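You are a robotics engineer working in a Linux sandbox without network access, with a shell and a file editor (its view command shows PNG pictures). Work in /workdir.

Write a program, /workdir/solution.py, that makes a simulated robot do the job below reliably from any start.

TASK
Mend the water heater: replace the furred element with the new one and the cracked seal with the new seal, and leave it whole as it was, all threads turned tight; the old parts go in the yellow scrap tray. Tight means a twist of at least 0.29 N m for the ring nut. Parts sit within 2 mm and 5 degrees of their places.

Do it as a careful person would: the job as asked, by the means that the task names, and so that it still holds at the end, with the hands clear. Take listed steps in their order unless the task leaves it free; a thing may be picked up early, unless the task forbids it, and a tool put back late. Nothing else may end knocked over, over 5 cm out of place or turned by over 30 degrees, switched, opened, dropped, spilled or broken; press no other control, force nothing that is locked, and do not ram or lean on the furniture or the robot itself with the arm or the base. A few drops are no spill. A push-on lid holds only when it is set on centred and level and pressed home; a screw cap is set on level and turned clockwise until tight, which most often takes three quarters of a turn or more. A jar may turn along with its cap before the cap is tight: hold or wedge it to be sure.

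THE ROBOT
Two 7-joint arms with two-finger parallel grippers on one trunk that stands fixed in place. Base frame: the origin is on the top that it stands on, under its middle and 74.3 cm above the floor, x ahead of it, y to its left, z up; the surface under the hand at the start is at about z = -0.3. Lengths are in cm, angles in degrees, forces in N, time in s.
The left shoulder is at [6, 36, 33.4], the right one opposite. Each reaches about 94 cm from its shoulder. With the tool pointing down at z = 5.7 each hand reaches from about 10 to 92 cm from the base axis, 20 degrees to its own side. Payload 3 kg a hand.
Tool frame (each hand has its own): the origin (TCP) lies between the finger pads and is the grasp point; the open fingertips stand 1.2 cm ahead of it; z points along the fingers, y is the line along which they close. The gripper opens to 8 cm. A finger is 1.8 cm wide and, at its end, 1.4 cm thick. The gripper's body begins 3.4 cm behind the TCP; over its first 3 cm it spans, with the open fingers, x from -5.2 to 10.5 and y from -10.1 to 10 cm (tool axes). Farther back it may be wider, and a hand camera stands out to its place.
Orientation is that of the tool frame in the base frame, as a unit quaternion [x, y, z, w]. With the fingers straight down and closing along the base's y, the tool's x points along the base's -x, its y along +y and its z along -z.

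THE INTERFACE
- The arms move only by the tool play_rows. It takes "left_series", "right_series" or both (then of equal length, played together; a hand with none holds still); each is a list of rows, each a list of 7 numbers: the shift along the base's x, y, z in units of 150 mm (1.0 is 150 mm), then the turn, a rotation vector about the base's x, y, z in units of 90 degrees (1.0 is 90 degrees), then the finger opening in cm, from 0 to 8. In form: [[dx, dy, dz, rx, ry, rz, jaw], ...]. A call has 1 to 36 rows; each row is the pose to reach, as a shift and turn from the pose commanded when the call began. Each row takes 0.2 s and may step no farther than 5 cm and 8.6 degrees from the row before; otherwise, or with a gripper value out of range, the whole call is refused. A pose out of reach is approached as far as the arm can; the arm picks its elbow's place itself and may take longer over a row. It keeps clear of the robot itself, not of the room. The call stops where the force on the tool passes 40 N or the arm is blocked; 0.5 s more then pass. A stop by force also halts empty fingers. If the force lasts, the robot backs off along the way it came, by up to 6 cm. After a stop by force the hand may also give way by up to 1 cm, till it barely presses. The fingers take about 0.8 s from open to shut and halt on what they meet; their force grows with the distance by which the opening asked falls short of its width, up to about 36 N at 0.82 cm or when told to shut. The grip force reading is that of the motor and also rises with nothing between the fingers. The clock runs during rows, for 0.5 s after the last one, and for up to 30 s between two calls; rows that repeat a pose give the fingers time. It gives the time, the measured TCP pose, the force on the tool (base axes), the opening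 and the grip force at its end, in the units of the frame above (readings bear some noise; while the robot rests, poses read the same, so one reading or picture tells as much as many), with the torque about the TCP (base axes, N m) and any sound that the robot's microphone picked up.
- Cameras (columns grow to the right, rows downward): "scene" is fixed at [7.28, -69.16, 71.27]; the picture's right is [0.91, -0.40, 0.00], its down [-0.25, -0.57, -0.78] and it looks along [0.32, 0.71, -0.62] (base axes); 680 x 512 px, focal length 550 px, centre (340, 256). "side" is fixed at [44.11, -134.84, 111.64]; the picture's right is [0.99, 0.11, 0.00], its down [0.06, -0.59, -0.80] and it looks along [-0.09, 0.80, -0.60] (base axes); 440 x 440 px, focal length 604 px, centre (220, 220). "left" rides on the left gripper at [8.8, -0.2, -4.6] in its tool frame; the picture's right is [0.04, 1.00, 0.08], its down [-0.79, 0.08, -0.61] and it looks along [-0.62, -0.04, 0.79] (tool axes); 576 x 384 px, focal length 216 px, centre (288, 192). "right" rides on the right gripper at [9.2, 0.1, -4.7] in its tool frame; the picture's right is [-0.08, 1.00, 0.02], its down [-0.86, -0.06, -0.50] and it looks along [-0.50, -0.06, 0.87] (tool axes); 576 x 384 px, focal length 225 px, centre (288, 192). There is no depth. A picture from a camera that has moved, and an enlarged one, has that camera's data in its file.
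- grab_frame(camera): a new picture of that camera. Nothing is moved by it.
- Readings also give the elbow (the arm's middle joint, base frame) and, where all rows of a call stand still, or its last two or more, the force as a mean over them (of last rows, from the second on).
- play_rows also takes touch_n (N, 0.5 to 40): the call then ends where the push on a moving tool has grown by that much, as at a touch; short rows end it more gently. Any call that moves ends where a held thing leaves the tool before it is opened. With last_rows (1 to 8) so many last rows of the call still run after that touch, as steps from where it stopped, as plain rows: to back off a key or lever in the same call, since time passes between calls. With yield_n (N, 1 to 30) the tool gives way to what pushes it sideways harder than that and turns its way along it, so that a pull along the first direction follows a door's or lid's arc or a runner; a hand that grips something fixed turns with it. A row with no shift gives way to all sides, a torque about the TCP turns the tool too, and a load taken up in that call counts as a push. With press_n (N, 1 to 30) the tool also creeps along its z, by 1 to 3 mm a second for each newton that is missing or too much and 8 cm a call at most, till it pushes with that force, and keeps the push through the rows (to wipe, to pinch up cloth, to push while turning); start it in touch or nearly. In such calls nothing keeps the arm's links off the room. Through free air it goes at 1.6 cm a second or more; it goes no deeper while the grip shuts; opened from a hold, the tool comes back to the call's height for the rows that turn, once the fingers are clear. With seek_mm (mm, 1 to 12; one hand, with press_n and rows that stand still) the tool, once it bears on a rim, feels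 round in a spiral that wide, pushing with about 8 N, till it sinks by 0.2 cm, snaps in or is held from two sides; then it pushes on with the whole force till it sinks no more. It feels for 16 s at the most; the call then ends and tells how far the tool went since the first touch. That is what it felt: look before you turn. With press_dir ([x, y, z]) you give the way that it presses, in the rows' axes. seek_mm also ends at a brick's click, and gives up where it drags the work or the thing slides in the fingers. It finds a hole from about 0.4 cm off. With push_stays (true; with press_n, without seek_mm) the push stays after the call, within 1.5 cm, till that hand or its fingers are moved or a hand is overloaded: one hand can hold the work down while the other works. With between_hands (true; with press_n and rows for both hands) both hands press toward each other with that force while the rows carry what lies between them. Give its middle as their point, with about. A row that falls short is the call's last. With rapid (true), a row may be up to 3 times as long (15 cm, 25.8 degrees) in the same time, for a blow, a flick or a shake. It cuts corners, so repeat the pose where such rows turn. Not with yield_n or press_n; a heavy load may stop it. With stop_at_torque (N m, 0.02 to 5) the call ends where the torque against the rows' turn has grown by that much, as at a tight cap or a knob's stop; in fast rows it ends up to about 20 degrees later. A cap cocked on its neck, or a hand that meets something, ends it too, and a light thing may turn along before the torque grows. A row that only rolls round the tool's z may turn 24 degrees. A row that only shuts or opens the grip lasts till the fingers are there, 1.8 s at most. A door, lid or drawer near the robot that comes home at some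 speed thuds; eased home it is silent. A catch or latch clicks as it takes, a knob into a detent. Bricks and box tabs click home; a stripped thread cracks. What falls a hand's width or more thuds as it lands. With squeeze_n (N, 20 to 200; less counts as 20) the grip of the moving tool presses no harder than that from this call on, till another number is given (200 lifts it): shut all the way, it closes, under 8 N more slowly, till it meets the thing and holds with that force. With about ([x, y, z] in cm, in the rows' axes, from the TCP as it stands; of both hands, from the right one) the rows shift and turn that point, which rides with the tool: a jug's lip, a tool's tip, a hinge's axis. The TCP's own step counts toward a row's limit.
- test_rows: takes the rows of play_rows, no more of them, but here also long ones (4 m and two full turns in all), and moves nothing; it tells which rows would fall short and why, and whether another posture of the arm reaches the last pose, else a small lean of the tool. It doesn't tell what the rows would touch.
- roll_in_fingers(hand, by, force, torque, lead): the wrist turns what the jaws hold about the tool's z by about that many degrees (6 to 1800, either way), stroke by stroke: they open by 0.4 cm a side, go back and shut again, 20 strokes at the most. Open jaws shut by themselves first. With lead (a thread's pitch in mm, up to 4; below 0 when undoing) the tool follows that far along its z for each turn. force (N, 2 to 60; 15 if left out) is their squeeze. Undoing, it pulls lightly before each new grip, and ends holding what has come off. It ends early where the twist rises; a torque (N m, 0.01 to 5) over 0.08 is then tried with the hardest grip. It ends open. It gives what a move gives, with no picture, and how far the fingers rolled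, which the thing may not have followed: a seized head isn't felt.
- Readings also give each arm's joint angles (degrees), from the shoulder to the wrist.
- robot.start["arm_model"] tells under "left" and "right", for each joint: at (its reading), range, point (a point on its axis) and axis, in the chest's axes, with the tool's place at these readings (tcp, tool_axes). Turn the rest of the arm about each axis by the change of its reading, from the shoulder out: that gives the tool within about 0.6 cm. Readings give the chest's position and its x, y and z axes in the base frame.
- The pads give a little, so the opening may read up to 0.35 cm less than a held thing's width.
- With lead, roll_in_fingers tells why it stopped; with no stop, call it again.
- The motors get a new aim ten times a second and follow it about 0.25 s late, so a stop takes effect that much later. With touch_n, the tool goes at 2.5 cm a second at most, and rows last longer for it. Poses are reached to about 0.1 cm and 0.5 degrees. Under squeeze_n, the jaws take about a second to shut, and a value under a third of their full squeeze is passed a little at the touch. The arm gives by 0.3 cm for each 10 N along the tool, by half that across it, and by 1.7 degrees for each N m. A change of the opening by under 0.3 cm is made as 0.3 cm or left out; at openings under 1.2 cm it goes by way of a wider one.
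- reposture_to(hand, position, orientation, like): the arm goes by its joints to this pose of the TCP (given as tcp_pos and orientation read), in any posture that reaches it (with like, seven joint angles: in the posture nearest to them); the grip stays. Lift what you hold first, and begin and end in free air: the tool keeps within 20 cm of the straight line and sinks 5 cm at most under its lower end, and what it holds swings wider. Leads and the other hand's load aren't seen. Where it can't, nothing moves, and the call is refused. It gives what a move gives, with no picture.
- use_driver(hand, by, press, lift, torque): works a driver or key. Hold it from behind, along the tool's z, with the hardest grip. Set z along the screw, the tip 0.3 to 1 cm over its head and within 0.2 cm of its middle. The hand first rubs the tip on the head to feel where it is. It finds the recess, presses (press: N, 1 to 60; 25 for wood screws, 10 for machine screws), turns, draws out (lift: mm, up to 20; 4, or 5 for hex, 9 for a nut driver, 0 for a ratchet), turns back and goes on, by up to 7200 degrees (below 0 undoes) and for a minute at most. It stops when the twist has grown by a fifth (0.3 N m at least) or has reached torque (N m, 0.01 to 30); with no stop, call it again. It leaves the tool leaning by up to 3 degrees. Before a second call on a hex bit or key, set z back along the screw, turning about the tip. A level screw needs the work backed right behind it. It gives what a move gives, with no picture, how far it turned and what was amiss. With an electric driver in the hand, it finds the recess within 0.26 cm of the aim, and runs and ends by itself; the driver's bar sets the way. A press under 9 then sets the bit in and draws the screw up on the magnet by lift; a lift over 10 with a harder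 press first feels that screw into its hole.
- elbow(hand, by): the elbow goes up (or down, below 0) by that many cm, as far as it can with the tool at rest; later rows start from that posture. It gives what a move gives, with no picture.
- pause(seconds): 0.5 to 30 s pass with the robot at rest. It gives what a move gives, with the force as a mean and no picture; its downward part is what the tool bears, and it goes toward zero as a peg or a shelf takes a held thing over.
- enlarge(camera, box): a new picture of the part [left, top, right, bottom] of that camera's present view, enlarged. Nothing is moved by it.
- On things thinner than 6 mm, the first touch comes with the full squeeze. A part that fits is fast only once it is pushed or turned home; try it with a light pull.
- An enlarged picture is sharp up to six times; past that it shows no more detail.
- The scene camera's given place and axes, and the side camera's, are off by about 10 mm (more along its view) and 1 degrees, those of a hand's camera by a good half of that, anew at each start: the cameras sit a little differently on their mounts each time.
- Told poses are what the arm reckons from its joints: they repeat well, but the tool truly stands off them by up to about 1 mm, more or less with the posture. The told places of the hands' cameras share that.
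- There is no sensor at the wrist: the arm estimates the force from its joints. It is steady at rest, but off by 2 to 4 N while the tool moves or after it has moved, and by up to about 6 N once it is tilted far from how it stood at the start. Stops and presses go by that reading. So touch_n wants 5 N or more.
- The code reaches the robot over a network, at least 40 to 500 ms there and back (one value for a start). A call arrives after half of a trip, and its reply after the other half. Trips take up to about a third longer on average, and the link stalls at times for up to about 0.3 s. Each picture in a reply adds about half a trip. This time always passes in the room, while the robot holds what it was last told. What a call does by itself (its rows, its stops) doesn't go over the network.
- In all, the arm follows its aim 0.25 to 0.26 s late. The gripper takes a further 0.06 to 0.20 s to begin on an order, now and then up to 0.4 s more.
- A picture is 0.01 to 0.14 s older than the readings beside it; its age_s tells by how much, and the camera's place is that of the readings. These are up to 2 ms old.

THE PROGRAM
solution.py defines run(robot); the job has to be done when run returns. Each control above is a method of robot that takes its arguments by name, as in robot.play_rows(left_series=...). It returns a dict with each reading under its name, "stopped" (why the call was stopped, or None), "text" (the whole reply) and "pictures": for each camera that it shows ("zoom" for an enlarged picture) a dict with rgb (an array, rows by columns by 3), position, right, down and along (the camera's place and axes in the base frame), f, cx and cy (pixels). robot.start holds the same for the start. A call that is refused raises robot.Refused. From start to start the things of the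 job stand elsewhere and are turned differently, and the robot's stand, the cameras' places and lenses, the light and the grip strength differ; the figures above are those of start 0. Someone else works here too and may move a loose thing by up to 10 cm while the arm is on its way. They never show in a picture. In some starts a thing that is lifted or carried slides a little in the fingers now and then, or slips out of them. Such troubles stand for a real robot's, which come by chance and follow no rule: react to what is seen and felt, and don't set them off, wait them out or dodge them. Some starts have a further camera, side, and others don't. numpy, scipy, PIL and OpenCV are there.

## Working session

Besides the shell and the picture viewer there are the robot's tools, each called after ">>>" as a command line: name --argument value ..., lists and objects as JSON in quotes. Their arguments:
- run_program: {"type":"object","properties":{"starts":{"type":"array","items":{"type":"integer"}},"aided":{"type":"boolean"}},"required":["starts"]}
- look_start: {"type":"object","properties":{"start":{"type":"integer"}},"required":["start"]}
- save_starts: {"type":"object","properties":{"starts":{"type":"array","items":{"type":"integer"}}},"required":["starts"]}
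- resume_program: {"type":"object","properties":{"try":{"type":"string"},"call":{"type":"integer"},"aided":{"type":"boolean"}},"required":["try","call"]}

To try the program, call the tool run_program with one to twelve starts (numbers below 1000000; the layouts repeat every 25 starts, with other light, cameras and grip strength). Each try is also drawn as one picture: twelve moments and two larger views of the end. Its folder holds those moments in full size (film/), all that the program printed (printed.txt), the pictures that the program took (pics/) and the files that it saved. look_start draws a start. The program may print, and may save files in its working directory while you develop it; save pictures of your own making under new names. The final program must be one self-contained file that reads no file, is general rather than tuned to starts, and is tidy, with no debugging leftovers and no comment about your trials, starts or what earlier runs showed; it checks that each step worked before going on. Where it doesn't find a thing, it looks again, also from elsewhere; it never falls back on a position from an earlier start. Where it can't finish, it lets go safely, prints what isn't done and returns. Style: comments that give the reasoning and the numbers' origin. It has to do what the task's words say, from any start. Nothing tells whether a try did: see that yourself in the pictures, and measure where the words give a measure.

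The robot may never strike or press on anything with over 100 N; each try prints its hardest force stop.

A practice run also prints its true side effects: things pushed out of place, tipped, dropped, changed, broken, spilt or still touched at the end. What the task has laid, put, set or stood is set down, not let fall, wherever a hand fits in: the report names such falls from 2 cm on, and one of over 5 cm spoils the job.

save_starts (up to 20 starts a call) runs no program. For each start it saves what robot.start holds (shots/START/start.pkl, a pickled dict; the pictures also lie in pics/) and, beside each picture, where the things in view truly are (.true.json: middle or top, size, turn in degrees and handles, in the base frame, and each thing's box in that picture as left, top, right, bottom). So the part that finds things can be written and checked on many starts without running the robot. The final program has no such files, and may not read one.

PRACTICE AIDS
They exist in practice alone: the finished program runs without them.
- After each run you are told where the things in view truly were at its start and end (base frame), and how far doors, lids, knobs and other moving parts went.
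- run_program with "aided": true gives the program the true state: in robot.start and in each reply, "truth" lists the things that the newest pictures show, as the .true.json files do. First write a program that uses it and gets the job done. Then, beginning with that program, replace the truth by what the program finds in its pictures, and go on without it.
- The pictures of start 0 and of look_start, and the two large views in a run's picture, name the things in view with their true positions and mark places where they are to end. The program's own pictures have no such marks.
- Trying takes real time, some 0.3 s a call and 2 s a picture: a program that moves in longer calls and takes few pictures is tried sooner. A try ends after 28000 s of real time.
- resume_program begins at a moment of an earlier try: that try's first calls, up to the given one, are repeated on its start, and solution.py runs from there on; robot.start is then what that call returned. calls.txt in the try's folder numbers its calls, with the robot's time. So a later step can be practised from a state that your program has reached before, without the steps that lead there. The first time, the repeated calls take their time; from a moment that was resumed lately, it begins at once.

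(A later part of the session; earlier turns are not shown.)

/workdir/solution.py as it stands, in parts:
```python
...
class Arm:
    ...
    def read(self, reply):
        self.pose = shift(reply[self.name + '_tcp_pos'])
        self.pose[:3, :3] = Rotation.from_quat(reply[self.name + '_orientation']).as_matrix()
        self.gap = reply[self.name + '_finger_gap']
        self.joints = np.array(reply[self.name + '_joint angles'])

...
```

>>> run_program --starts '[561,562,563,564,565,566,567,568,569,570,571,572]'

```text
start 561: the program ran to its end; ended at 733 s after 316 calls; force stops 0; side effects: none; picture: runs/111_start561/film.png
truly, at the start (base frame, cm): new seal middle [26.2, -10.3, -0.5], turned -141.0 degrees; new element middle [29.2, -28.7, 4.8], turned 52.0 degrees; ring nut middle [36.6, -5.3, 10.5], turned -94.0 degrees; furred element middle [36.6, -5.3, 9.0], turned -94.0 degrees; yellow scrap tray top [31.1, 18.0, -0.5], turned -97.0 degrees; leaflet middle [61.7, 23.6, 12.0], turned -84.0 degrees; element stand middle [49.8, -12.4, 3.4], turned -137.0 degrees; yellow scrap tray middle [31.1, 18.0, 0.7], turned -97.0 degrees
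truly, at the end (base frame, cm): new seal middle [36.7, -5.4, 10.5], turned -86.0 degrees; new element middle [36.7, -5.3, 9.0], turned 85.0 degrees; ring nut middle [36.6, -5.3, 10.4], turned -105.0 degrees; furred element middle [33.8, 21.9, 5.2], turned -57.0 degrees; cracked seal middle [30.5, 13.6, -0.1], turned -99.0 degrees; yellow scrap tray top [31.1, 18.0, -0.5], turned -97.0 degrees
The heater is mended, and the old parts are in the tray.

start 562: the program ran to its end; ended at 755 s after 333 calls; force stops 0; side effects: none; picture: runs/111_start562/film.png
truly, at the start (base frame, cm): new seal middle [32.3, -26.8, 0.2], turned 15.0 degrees; new element middle [25.8, -14.3, 5.4], turned -24.0 degrees; ring nut middle [33.6, -1.5, 11.0], turned -91.0 degrees; furred element middle [33.6, -1.5, 9.6], turned -91.0 degrees; yellow scrap tray top [34.5, 16.4, 0.2], turned -85.0 degrees; element stand middle [48.4, -12.0, 4.0], turned -144.0 degrees; leaflet middle [57.4, 18.6, 13.9], turned -91.0 degrees
truly, at the end (base frame, cm): new element middle [33.6, -1.5, 9.6], turned 87.0 degrees; ring nut middle [33.6, -1.5, 11.0], turned -142.0 degrees; furred element middle [39.9, 16.9, 5.9], turned -65.0 degrees; cracked seal middle [29.0, 19.8, 0.6], turned 14.0 degrees; yellow scrap tray top [34.5, 16.4, 0.2], turned -85.0 degrees
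The heater is mended, and the old parts are in the tray.

start 563: the program ran to its end; ended at 730 s after 328 calls; force stops 0; side effects: none; picture: runs/111_start563/film.png
truly, at the start (base frame, cm): new seal middle [19.1, -13.6, 0.2], turned 47.0 degrees; new element middle [17.9, -28.8, 5.9], turned -162.0 degrees; ring nut middle [33.4, -4.8, 12.0], turned -85.0 degrees; furred element middle [33.4, -4.8, 10.4], turned -85.0 degrees; yellow scrap tray top [21.8, 18.1, 0.1], turned -94.0 degrees; leaflet middle [52.2, 19.8, 14.0], turned -81.0 degrees; element stand middle [39.1, -21.0, 4.4], turned -3.0 degrees
truly, at the end (base frame, cm): new seal middle [33.4, -4.7, 12.0], turned 110.0 degrees; new element middle [33.3, -4.8, 10.4], turned -85.0 degrees; ring nut middle [33.4, -4.8, 11.9], turned 170.0 degrees; furred element middle [17.0, 14.2, 6.3], turned -34.0 degrees; cracked seal middle [26.9, 19.8, 0.6], turned 26.0 degrees; yellow scrap tray top [21.8, 18.1, 0.1], turned -94.0 degrees
The heater is mended, and the old parts are in the tray.

start 564: the program ran to its end; ended at 637 s after 322 calls; force stops 0; side effects: none; picture: runs/111_start564/film.png
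truly, at the start (base frame, cm): new seal middle [31.1, -23.4, 0.4], turned -143.0 degrees; new element middle [48.7, -11.5, 6.0], turned -179.0 degrees; ring nut middle [35.0, -7.0, 12.0], turned -95.0 degrees; furred element middle [35.0, -7.0, 10.5], turned -95.0 degrees; yellow scrap tray top [35.3, 17.0, 0.3], turned -90.0 degrees; leaflet middle [60.7, 22.6, 14.2], turned -97.0 degrees; element stand middle [42.1, -32.0, 4.5], turned -75.0 degrees
truly, at the end (base frame, cm): new element middle [35.0, -6.9, 10.5], turned -95.0 degrees; ring nut middle [35.0, -7.0, 11.9], turned -157.0 degrees; furred element middle [30.0, 16.9, 6.4], turned -50.0 degrees; cracked seal middle [37.8, 19.2, 0.8], turned 89.0 degrees; yellow scrap tray top [35.3, 17.1, 0.3], turned -90.0 degrees
Trying again to screw the ring nut on tight: the ring nut is not where it was.
The heater is mended, and the old parts are in the tray.

start 565: the program ran to its end; ended at 613 s after 309 calls; force stops 0; side effects: none; picture: runs/111_start565/film.png
truly, at the start (base frame, cm): new seal middle [23.2, 8.3, -0.4], turned 57.0 degrees; new element middle [55.6, -23.3, 5.0], turned 136.0 degrees; ring nut middle [36.1, 0.6, 10.8], turned -94.0 degrees; furred element middle [36.1, 0.6, 9.3], turned -94.0 degrees; yellow scrap tray top [30.9, 22.6, -0.5], turned -94.0 degrees; leaflet middle [58.7, 29.0, 11.5], turned -91.0 degrees; element stand middle [39.8, -17.2, 3.6], turned -120.0 degrees; yellow scrap tray middle [30.9, 22.6, 0.5], turned -94.0 degrees
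truly, at the end (base frame, cm): new seal middle [36.1, 0.6, 10.9], turned 74.0 degrees; new element middle [36.1, 0.6, 9.3], turned -93.0 degrees; ring nut middle [36.1, 0.6, 10.7], turned -49.0 degrees; furred element middle [26.2, 20.7, 5.4], turned -54.0 degrees; cracked seal middle [36.2, 24.2, 0.0], turned -13.0 degrees; yellow scrap tray top [30.9, 22.6, -0.5], turned -94.0 degrees
The heater is mended, and the old parts are in the tray.

start 566: the program ran to its end; ended at 711 s after 315 calls; force stops 0; side effects: none; picture: runs/111_start566/film.png
truly, at the start (base frame, cm): new seal middle [27.9, -8.5, -0.1], turned 64.0 degrees; new element middle [47.1, -15.1, 5.5], turned -144.0 degrees; ring nut middle [35.9, 0.0, 11.4], turned -96.0 degrees; furred element middle [35.9, 0.0, 9.9], turned -96.0 degrees; yellow scrap tray top [34.2, 18.4, -0.2], turned -93.0 degrees; leaflet middle [63.3, 22.2, 12.5], turned -99.0 degrees; yellow scrap tray middle [34.2, 18.4, 0.8], turned -93.0 degrees; element stand middle [34.7, -22.2, 4.0], turned -54.0 degrees
truly, at the end (base frame, cm): new seal middle [35.9, 0.1, 11.4], turned 119.0 degrees; new element middle [36.0, 0.0, 9.9], turned -97.0 degrees; ring nut middle [35.9, 0.0, 11.3], turned -167.0 degrees; furred element middle [34.6, 23.0, 5.8], turned -73.0 degrees; cracked seal middle [33.9, 13.6, 0.3], turned -113.0 degrees; yellow scrap tray top [34.2, 18.4, -0.2], turned -93.0 degrees
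The heater is mended, and the old parts are in the tray.

start 567: the program ran to its end; ended at 768 s after 324 calls; force stops 0; side effects: none; picture: runs/111_start567/film.png
truly, at the start (base frame, cm): new seal middle [19.9, -12.7, 0.0], turned 46.0 degrees; new element middle [47.8, -14.9, 5.6], turned -89.0 degrees; ring nut middle [30.3, -1.7, 11.7], turned -96.0 degrees; furred element middle [30.3, -1.7, 10.2], turned -96.0 degrees; yellow scrap tray top [28.2, 17.0, -0.1], turned -84.0 degrees; leaflet middle [56.3, 31.3, 12.5], turned -99.0 degrees; element stand middle [39.3, -20.8, 4.1], turned -102.0 degrees
truly, at the end (base frame, cm): new seal middle [30.3, -1.7, 11.7], turned 118.0 degrees; new element middle [30.3, -1.7, 10.2], turned -96.0 degrees; ring nut middle [30.3, -1.7, 11.6], turned -104.0 degrees; furred element middle [24.0, 16.6, 6.1], turned -64.0 degrees; cracked seal middle [33.8, 21.8, 0.4], turned -3.0 degrees; yellow scrap tray top [28.2, 17.1, -0.1], turned -84.0 degrees
Trying again to take the ring nut off: stopped in row 18 (right hand): the held thing left the tool.
The heater is mended, and the old parts are in the tray.

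start 568: the program ran to its end; ended at 688 s after 344 calls; force stops 0; side effects: none; picture: runs/111_start568/film.png
truly, at the start (base frame, cm): new seal middle [17.6, -18.4, -0.1], turned 79.0 degrees; new element middle [47.5, 2.7, 5.5], turned -148.0 degrees; ring nut middle [36.1, 7.1, 11.5], turned -83.0 degrees; furred element middle [36.1, 7.1, 10.0], turned -83.0 degrees; yellow scrap tray top [30.0, 28.2, -0.2], turned -91.0 degrees; leaflet middle [60.4, 35.0, 13.3], turned -84.0 degrees; element stand middle [45.2, -8.5, 4.0], turned -126.0 degrees; yellow scrap tray middle [30.0, 28.2, 1.0], turned -91.0 degrees
truly, at the end (base frame, cm): new seal middle [36.2, 7.0, 11.6], turned -153.0 degrees; new element middle [36.1, 7.0, 10.0], turned -83.0 degrees; ring nut middle [36.1, 7.1, 11.5], turned -98.0 degrees; furred element middle [24.7, 28.2, 5.9], turned -51.0 degrees; cracked seal middle [35.6, 30.4, 0.3], turned -52.0 degrees; yellow scrap tray top [30.0, 28.2, -0.2], turned -91.0 degrees
The heater is mended, and the old parts are in the tray.

start 569: the program ran to its end; ended at 844 s after 374 calls; force stops 1, the hardest at 40 N; side effects: none; picture: runs/111_start569/film.png
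truly, at the start (base frame, cm): new seal middle [16.0, -20.5, -0.1], turned 161.0 degrees; new element middle [43.6, -19.6, 1.7], turned -142.0 degrees; ring nut middle [26.8, -9.5, 11.9], turned -95.0 degrees; furred element middle [26.8, -9.5, 10.4], turned -95.0 degrees; yellow scrap tray top [24.6, 19.4, -0.2], turned -111.0 degrees; leaflet middle [50.9, 24.4, 12.9], turned -94.0 degrees; element stand middle [27.1, -30.6, 4.2], turned -18.0 degrees
truly, at the end (base frame, cm): new seal middle [26.8, -9.5, 12.0], turned 76.0 degrees; new element middle [26.8, -9.5, 10.4], turned -93.0 degrees; ring nut middle [26.8, -9.5, 11.9], turned -142.0 degrees; furred element middle [30.4, 19.4, 6.1], turned -11.0 degrees; cracked seal middle [19.0, 19.1, 0.3], turned -110.0 degrees; yellow scrap tray top [24.6, 19.4, -0.2], turned -111.0 degrees
The heater is mended, and the old parts are in the tray.

start 570: the program ran to its end; ended at 650 s after 343 calls; force stops 0; side effects: none; picture: runs/111_start570/film.png
truly, at the start (base frame, cm): new seal middle [25.2, -1.9, 0.3], turned -100.0 degrees; new element middle [24.7, -22.1, 5.5], turned -125.0 degrees; ring nut middle [32.4, 0.1, 11.0], turned -90.0 degrees; furred element middle [32.4, 0.1, 9.6], turned -90.0 degrees; yellow scrap tray top [27.3, 19.0, 0.2], turned -92.0 degrees; leaflet middle [58.5, 28.8, 13.8], turned -88.0 degrees; element stand middle [45.5, -7.7, 4.1], turned -82.0 degrees; yellow scrap tray middle [27.3, 19.0, 1.3], turned -92.0 degrees
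truly, at the end (base frame, cm): new seal middle [32.4, 0.2, 11.1], turned -140.0 degrees; new element middle [32.4, 0.1, 9.6], turned -90.0 degrees; ring nut middle [32.4, 0.1, 11.0], turned -45.0 degrees; furred element middle [21.8, 18.8, 5.9], turned -51.0 degrees; cracked seal middle [33.3, 20.5, 0.7], turned -52.0 degrees; yellow scrap tray top [27.3, 19.0, 0.2], turned -92.0 degrees
Trying again to fit the new seal: the new seal is not where it was.
The heater is mended, and the old parts are in the tray.

start 571: the program ran to its end; ended at 887 s after 418 calls; force stops 0; side effects: none; picture: runs/111_start571/film.png
truly, at the start (base frame, cm): new seal middle [16.7, 4.2, 0.4], turned 32.0 degrees; new element middle [30.6, 12.1, 6.9], turned 15.0 degrees; ring nut middle [32.6, 4.9, 12.2], turned -94.0 degrees; furred element middle [32.6, 4.9, 10.6], turned -94.0 degrees; yellow scrap tray top [23.9, 27.5, 0.3], turned -102.0 degrees
truly, at the end (base frame, cm): new seal middle [32.6, 5.0, 12.2], turned -33.0 degrees; new element middle [32.6, 5.0, 10.6], turned 86.0 degrees; ring nut middle [32.6, 4.9, 12.1], turned -112.0 degrees; furred element middle [29.8, 30.6, 6.5], turned -71.0 degrees; cracked seal middle [21.7, 27.9, 0.8], turned -53.0 degrees; yellow scrap tray top [23.9, 27.5, 0.3], turned -102.0 degrees
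Trying again to fit the new element: stopped in row 6 (right hand): the held thing left the tool.
Trying again to fit the new element: stopped in row 12 (right hand): the held thing left the tool.
The heater is mended, and the old parts are in the tray.

start 572: the program ran to its end; ended at 635 s after 296 calls; force stops 0; side effects: none; picture: runs/111_start572/film.png
truly, at the start (base frame, cm): new seal middle [51.4, -7.0, -0.5], turned -24.0 degrees; new element middle [23.9, -11.5, 5.4], turned 127.0 degrees; ring nut middle [34.5, -1.8, 11.6], turned -84.0 degrees; furred element middle [34.5, -1.8, 10.0], turned -84.0 degrees; yellow scrap tray top [21.0, 16.1, -0.6], turned -101.0 degrees; leaflet middle [55.5, 26.6, 13.3], turned -76.0 degrees; element stand middle [33.5, -18.9, 3.8], turned -139.0 degrees
truly, at the end (base frame, cm): new seal middle [34.5, -1.8, 11.6], turned 99.0 degrees; new element middle [34.5, -1.9, 10.0], turned 97.0 degrees; ring nut middle [34.5, -1.8, 11.5], turned -101.0 degrees; furred element middle [26.3, 18.9, 5.8], turned -50.0 degrees; cracked seal middle [20.4, 12.0, -0.1], turned -91.0 degrees; yellow scrap tray top [21.0, 16.1, -0.6], turned -101.0 degrees
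The heater is mended, and the old parts are in the tray.
```

>>> run_program --starts '[573,574,575,576,577,578,579,580,581,582,583,584]'

```text
start 573: the program ran to its end; ended at 662 s after 338 calls; force stops 0; side effects: none; picture: runs/112_start573/film.png
truly, at the start (base frame, cm): new seal middle [28.5, 12.6, -0.4], turned 151.0 degrees; new element middle [52.7, -19.5, 4.7], turned -79.0 degrees; ring nut middle [34.6, 6.5, 10.2], turned -95.0 degrees; furred element middle [34.6, 6.5, 8.8], turned -95.0 degrees; yellow scrap tray top [33.1, 30.1, -0.4], turned -102.0 degrees; leaflet middle [59.8, 28.1, 13.4], turned -94.0 degrees; element stand middle [35.6, -17.0, 3.4], turned -161.0 degrees; yellow scrap tray middle [33.1, 30.1, 0.6], turned -102.0 degrees
truly, at the end (base frame, cm): new seal middle [34.6, 6.5, 10.2], turned 166.0 degrees; new element middle [34.6, 6.5, 8.8], turned -94.0 degrees; ring nut middle [34.6, 6.5, 10.1], turned 165.0 degrees; furred element middle [28.2, 31.0, 5.1], turned -81.0 degrees; cracked seal middle [38.5, 28.9, 0.0], turned -62.0 degrees; yellow scrap tray top [33.1, 30.1, -0.4], turned -102.0 degrees
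The heater is mended, and the old parts are in the tray.

start 574: the program ran to its end; ended at 785 s after 370 calls; force stops 0; side effects: none; picture: runs/112_start574/film.png
truly, at the start (base frame, cm): new seal middle [29.6, -3.4, -0.5], turned -123.0 degrees; new element middle [29.1, -15.8, 5.3], turned -2.0 degrees; ring nut middle [35.2, 9.2, 11.4], turned -88.0 degrees; furred element middle [35.2, 9.2, 9.9], turned -88.0 degrees; yellow scrap tray top [28.4, 38.1, -0.6], turned -133.0 degrees; leaflet middle [57.6, 35.9, 12.5], turned -82.0 degrees; element stand middle [44.0, -9.2, 3.7], turned -47.0 degrees; yellow scrap tray middle [28.4, 38.1, 0.5], turned -133.0 degrees
truly, at the end (base frame, cm): new seal middle [35.2, 9.3, 11.5], turned -59.0 degrees; new element middle [35.2, 9.2, 9.9], turned 90.0 degrees; ring nut middle [35.2, 9.2, 11.3], turned -88.0 degrees; furred element middle [35.8, 36.8, 5.7], turned -74.0 degrees; cracked seal middle [26.7, 40.1, -0.1], turned -74.0 degrees; yellow scrap tray top [28.4, 38.1, -0.6], turned -133.0 degrees; element stand middle [44.0, -9.2, 3.7], turned -47.0 degrees
The heater is mended, and the old parts are in the tray.

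start 575: the program ran to its end; ended at 777 s after 347 calls; force stops 0; side effects: none; picture: runs/112_start575/film.png
truly, at the start (base frame, cm): new seal middle [21.3, -27.7, 0.1], turned -154.0 degrees; new element middle [24.3, -16.7, 5.7], turned 133.0 degrees; ring nut middle [34.1, 2.6, 11.6], turned -91.0 degrees; furred element middle [34.1, 2.6, 10.1], turned -91.0 degrees; yellow scrap tray top [28.9, 22.1, 0.1], turned -80.0 degrees; leaflet middle [57.1, 29.3, 13.2], turned -84.0 degrees; element stand middle [44.1, -21.8, 4.2], turned -4.0 degrees; yellow scrap tray middle [28.9, 22.1, 1.1], turned -80.0 degrees
truly, at the end (base frame, cm): new seal middle [34.1, 2.6, 11.6], turned -154.0 degrees; new element middle [34.2, 2.6, 10.1], turned -91.0 degrees; ring nut middle [34.1, 2.6, 11.5], turned -120.0 degrees; furred element middle [23.8, 21.0, 6.0], turned -60.0 degrees; cracked seal middle [33.8, 25.0, 0.5], turned -1.0 degrees; yellow scrap tray top [28.9, 22.2, 0.1], turned -79.0 degrees
The heater is mended, and the old parts are in the tray.

start 576: the program ran to its end; ended at 767 s after 347 calls; force stops 0; side effects: none; picture: runs/112_start576/film.png
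truly, at the start (base frame, cm): new seal middle [13.5, -6.8, 0.4], turned 48.0 degrees; new element middle [20.0, -21.5, 6.2], turned 8.0 degrees; ring nut middle [36.1, 6.6, 12.5], turned -93.0 degrees; furred element middle [36.1, 6.6, 10.9], turned -93.0 degrees; yellow scrap tray top [27.0, 28.3, 0.3], turned -78.0 degrees; leaflet middle [57.2, 28.9, 13.2], turned -96.0 degrees; element stand middle [39.5, -20.6, 4.7], turned -76.0 degrees; yellow scrap tray middle [27.0, 28.3, 1.5], turned -78.0 degrees
truly, at the end (base frame, cm): new seal middle [36.1, 6.6, 12.5], turned -172.0 degrees; new element middle [36.1, 6.6, 10.9], turned -92.0 degrees; ring nut middle [36.1, 6.6, 12.4], turned -82.0 degrees; furred element middle [31.6, 31.2, 6.7], turned -58.0 degrees; cracked seal middle [27.9, 24.3, 0.8], turned -120.0 degrees; yellow scrap tray top [27.0, 28.3, 0.3], turned -78.0 degrees
The heater is mended, and the old parts are in the tray.

start 577: the program ran to its end; ended at 645 s after 296 calls; force stops 0; side effects: none; picture: runs/112_start577/film.png
truly, at the start (base frame, cm): new seal middle [26.9, -3.0, -0.1], turned -38.0 degrees; new element middle [17.7, 1.5, 5.5], turned -35.0 degrees; ring nut middle [33.7, 8.7, 11.5], turned -89.0 degrees; furred element middle [33.7, 8.7, 10.0], turned -89.0 degrees; yellow scrap tray top [25.8, 29.3, -0.2], turned -85.0 degrees; leaflet middle [55.5, 34.5, 12.3], turned -89.0 degrees; element stand middle [35.1, -18.3, 4.0], turned -52.0 degrees
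truly, at the end (base frame, cm): new seal middle [33.7, 8.7, 11.5], turned -96.0 degrees; new element middle [33.7, 8.6, 9.9], turned -90.0 degrees; ring nut middle [33.7, 8.7, 11.4], turned 123.0 degrees; furred element middle [23.2, 26.3, 5.9], turned -45.0 degrees; cracked seal middle [30.9, 34.9, 0.3], turned -24.0 degrees; yellow scrap tray top [25.8, 29.3, -0.2], turned -85.0 degrees
The heater is mended, and the old parts are in the tray.

start 578: the program ran to its end; ended at 787 s after 343 calls; force stops 0; side effects: none; picture: runs/112_start578/film.png
truly, at the start (base frame, cm): new seal middle [21.0, -6.0, -0.3], turned 63.0 degrees; new element middle [24.8, -36.5, 5.0], turned -159.0 degrees; ring nut middle [32.3, -11.0, 10.6], turned -94.0 degrees; furred element middle [32.3, -11.0, 9.2], turned -94.0 degrees; yellow scrap tray top [22.6, 15.8, -0.4], turned -69.0 degrees; leaflet middle [59.4, 20.7, 12.6], turned -91.0 degrees; element stand middle [35.0, -27.1, 3.5], turned -41.0 degrees
truly, at the end (base frame, cm): new seal middle [32.3, -10.9, 10.6], turned -141.0 degrees; new element middle [32.3, -11.0, 9.2], turned -96.0 degrees; ring nut middle [32.3, -11.0, 10.5], turned 61.0 degrees; furred element middle [27.3, 19.7, 5.4], turned 11.0 degrees; cracked seal middle [18.4, 12.2, 0.1], turned -69.0 degrees; yellow scrap tray top [22.7, 15.8, -0.4], turned -69.0 degrees
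The heater is mended, and the old parts are in the tray.

start 579: the program ran to its end; ended at 776 s after 331 calls; force stops 0; side effects: none; picture: runs/112_start579/film.png
truly, at the start (base frame, cm): new seal middle [20.8, 4.9, 0.2], turned -166.0 degrees; new element middle [32.0, -28.8, 6.0], turned -151.0 degrees; ring nut middle [33.2, 2.8, 12.2], turned -95.0 degrees; furred element middle [33.2, 2.8, 10.6], turned -95.0 degrees; yellow scrap tray top [35.7, 22.7, 0.1], turned -96.0 degrees; leaflet middle [63.7, 34.0, 14.1], turned -95.0 degrees; element stand middle [34.6, -12.1, 4.4], turned -111.0 degrees; yellow scrap tray middle [35.7, 22.7, 1.2], turned -96.0 degrees
truly, at the end (base frame, cm): new seal middle [33.1, 2.9, 12.3], turned -121.0 degrees; new element middle [33.1, 2.9, 10.6], turned -96.0 degrees; ring nut middle [33.2, 2.8, 12.1], turned -100.0 degrees; furred element middle [31.2, 23.1, 6.4], turned -56.0 degrees; cracked seal middle [41.0, 26.3, 0.6], turned -16.0 degrees; yellow scrap tray top [35.7, 22.7, 0.1], turned -96.0 degrees
Trying again to fit the new seal: the new seal is not where it was.
The heater is mended, and the old parts are in the tray.

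start 580: the program ran to its end; ended at 668 s after 350 calls; force stops 0; side effects: none; picture: runs/112_start580/film.png
truly, at the start (base frame, cm): new seal middle [28.6, -18.9, 0.1], turned 101.0 degrees; new element middle [25.9, -32.5, 5.9], turned 44.0 degrees; ring nut middle [36.1, -3.3, 12.1], turned -96.0 degrees; furred element middle [36.1, -3.3, 10.6], turned -96.0 degrees; yellow scrap tray top [42.2, 15.4, 0.0], turned -98.0 degrees; leaflet middle [65.4, 22.4, 13.7], turned -100.0 degrees; element stand middle [49.3, -23.0, 4.4], turned -99.0 degrees; yellow scrap tray middle [42.2, 15.4, 1.1], turned -98.0 degrees
truly, at the end (base frame, cm): new seal middle [36.1, -3.2, 12.2], turned 175.0 degrees; new element middle [36.1, -3.2, 10.5], turned -96.0 degrees; ring nut middle [36.1, -3.3, 12.1], turned -124.0 degrees; furred element middle [38.6, 20.2, 6.3], turned -79.0 degrees; cracked seal middle [46.4, 12.9, 0.5], turned -78.0 degrees; yellow scrap tray top [42.2, 15.4, 0.0], turned -98.0 degrees
Trying again to screw the ring nut on tight: the ring nut is not where it was.
The heater is mended, and the old parts are in the tray.

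start 581: the program ran to its end; ended at 689 s after 345 calls; force stops 0; side effects: none; picture: runs/112_start581/film.png
truly, at the start (base frame, cm): new seal middle [21.3, -8.4, -0.2], turned 33.0 degrees; new element middle [19.6, -19.2, 5.3], turned -44.0 degrees; ring nut middle [35.1, -3.1, 11.0], turned -84.0 degrees; furred element middle [35.1, -3.1, 9.6], turned -84.0 degrees; yellow scrap tray top [17.5, 16.4, -0.2], turned -75.0 degrees; leaflet middle [56.7, 19.1, 12.6], turned -91.0 degrees; element stand middle [49.2, -13.2, 3.8], turned -128.0 degrees
truly, at the end (base frame, cm): new seal middle [35.0, -3.1, 11.1], turned 157.0 degrees; new element middle [35.0, -3.1, 9.6], turned -85.0 degrees; ring nut middle [35.1, -3.1, 11.0], turned -71.0 degrees; furred element middle [14.5, 11.4, 5.7], turned -35.0 degrees; cracked seal middle [21.7, 19.4, 0.3], turned 5.0 degrees; yellow scrap tray top [17.6, 16.4, -0.2], turned -75.0 degrees
Trying again to screw the ring nut on tight: the ring nut is not where it was.
The heater is mended, and the old parts are in the tray.

start 582: the program ran to its end; ended at 560 s after 288 calls; force stops 0; side effects: none; picture: runs/112_start582/film.png
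truly, at the start (base frame, cm): new seal middle [24.4, -16.9, -0.3], turned -119.0 degrees; new element middle [44.0, -16.5, 5.4], turned 46.0 degrees; ring nut middle [29.3, -3.9, 11.5], turned -95.0 degrees; furred element middle [29.3, -3.9, 9.9], turned -95.0 degrees; yellow scrap tray top [29.2, 22.0, -0.4], turned -94.0 degrees; leaflet middle [51.7, 21.5, 11.5], turned -90.0 degrees; element stand middle [37.1, -27.1, 3.8], turned -45.0 degrees; yellow scrap tray middle [29.2, 22.0, 0.7], turned -94.0 degrees
truly, at the end (base frame, cm): new seal middle [29.3, -3.9, 11.5], turned -45.0 degrees; new element middle [29.3, -3.8, 9.9], turned 83.0 degrees; ring nut middle [29.3, -3.9, 11.4], turned 121.0 degrees; furred element middle [29.8, 27.0, 5.8], turned -54.0 degrees; cracked seal middle [24.0, 17.9, 0.1], turned -134.0 degrees; yellow scrap tray top [29.2, 22.0, -0.4], turned -94.0 degrees
The heater is mended, and the old parts are in the tray.

start 583: the program ran to its end; ended at 621 s after 315 calls; force stops 0; side effects: none; picture: runs/112_start583/film.png
truly, at the start (base frame, cm): new seal middle [29.1, -18.0, 0.5], turned 108.0 degrees; new element middle [18.9, -4.5, 5.9], turned 65.0 degrees; ring nut middle [32.2, 0.2, 11.8], turned -83.0 degrees; furred element middle [32.2, 0.2, 10.3], turned -83.0 degrees; yellow scrap tray top [24.2, 17.2, 0.4], turned -77.0 degrees; leaflet middle [52.0, 35.8, 12.8], turned -91.0 degrees; element stand middle [49.4, -16.6, 4.5], turned -75.0 degrees; yellow scrap tray middle [24.2, 17.2, 1.5], turned -77.0 degrees
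truly, at the end (base frame, cm): new element middle [32.2, 0.2, 10.3], turned 96.0 degrees; ring nut middle [32.2, 0.2, 11.7], turned 156.0 degrees; furred element middle [18.9, 15.9, 6.4], turned -37.0 degrees; cracked seal middle [29.2, 22.0, 0.9], turned -18.0 degrees; yellow scrap tray top [24.2, 17.3, 0.4], turned -77.0 degrees
The heater is mended, and the old parts are in the tray.

start 584: the program ran to its end; ended at 660 s after 343 calls; force stops 0; side effects: none; picture: runs/112_start584/film.png
truly, at the start (base frame, cm): new seal middle [54.7, -8.6, 0.2], turned 173.0 degrees; new element middle [48.5, -21.2, 2.0], turned -121.0 degrees; ring nut middle [31.3, -7.5, 12.2], turned -84.0 degrees; furred element middle [31.3, -7.5, 10.7], turned -84.0 degrees; yellow scrap tray top [15.7, 17.4, 0.1], turned -86.0 degrees; leaflet middle [49.8, 29.8, 12.9], turned -93.0 degrees; element stand middle [31.3, -25.8, 4.4], turned -83.0 degrees
truly, at the end (base frame, cm): new seal middle [31.3, -7.4, 12.3], turned 142.0 degrees; new element middle [31.4, -7.4, 10.7], turned -83.0 degrees; ring nut middle [31.3, -7.5, 12.2], turned 160.0 degrees; furred element middle [20.8, 20.5, 6.4], turned -146.0 degrees; cracked seal middle [10.8, 15.1, 0.6], turned -166.0 degrees; yellow scrap tray top [15.7, 17.4, 0.1], turned -86.0 degrees
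The heater is mended, and the old parts are in the tray.
```

View /workdir/runs/111_start564/film.png

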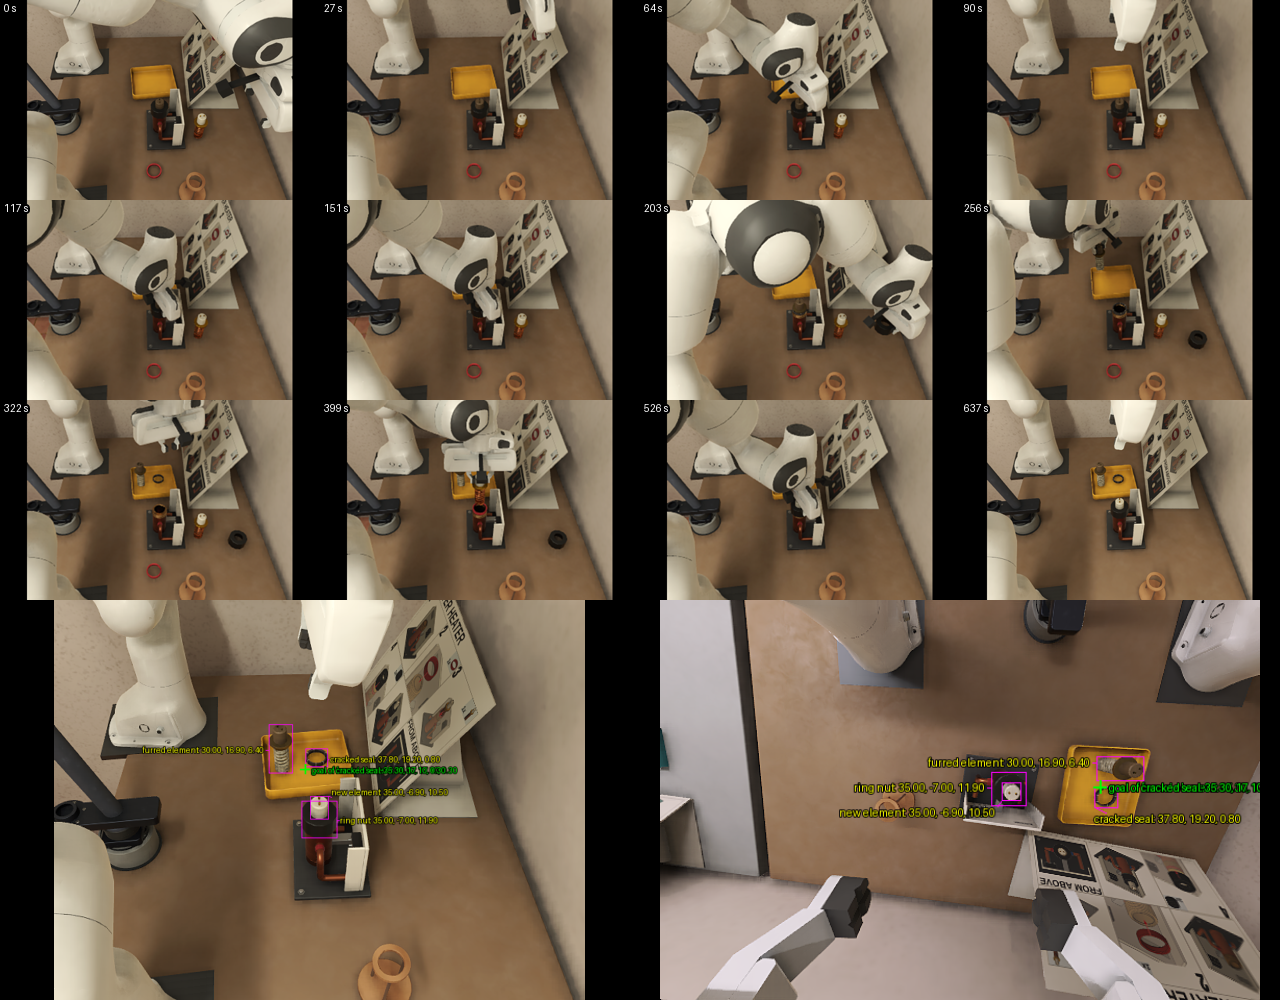

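```bash
cd /workdir && cmp solution.py dev/final_v4.py && echo same && python3 -c "import ast;ast.parse(open('solution.py').read());print('parses')" && wc -l solution.py && grep -nE "open\(|truth|pickle|imwrite|imread|np\.load|np\.save" solution.py; grep -n "^def run" solution.py
```

```text
same
parses
1810 solution.py
1809:def run(robot):
```

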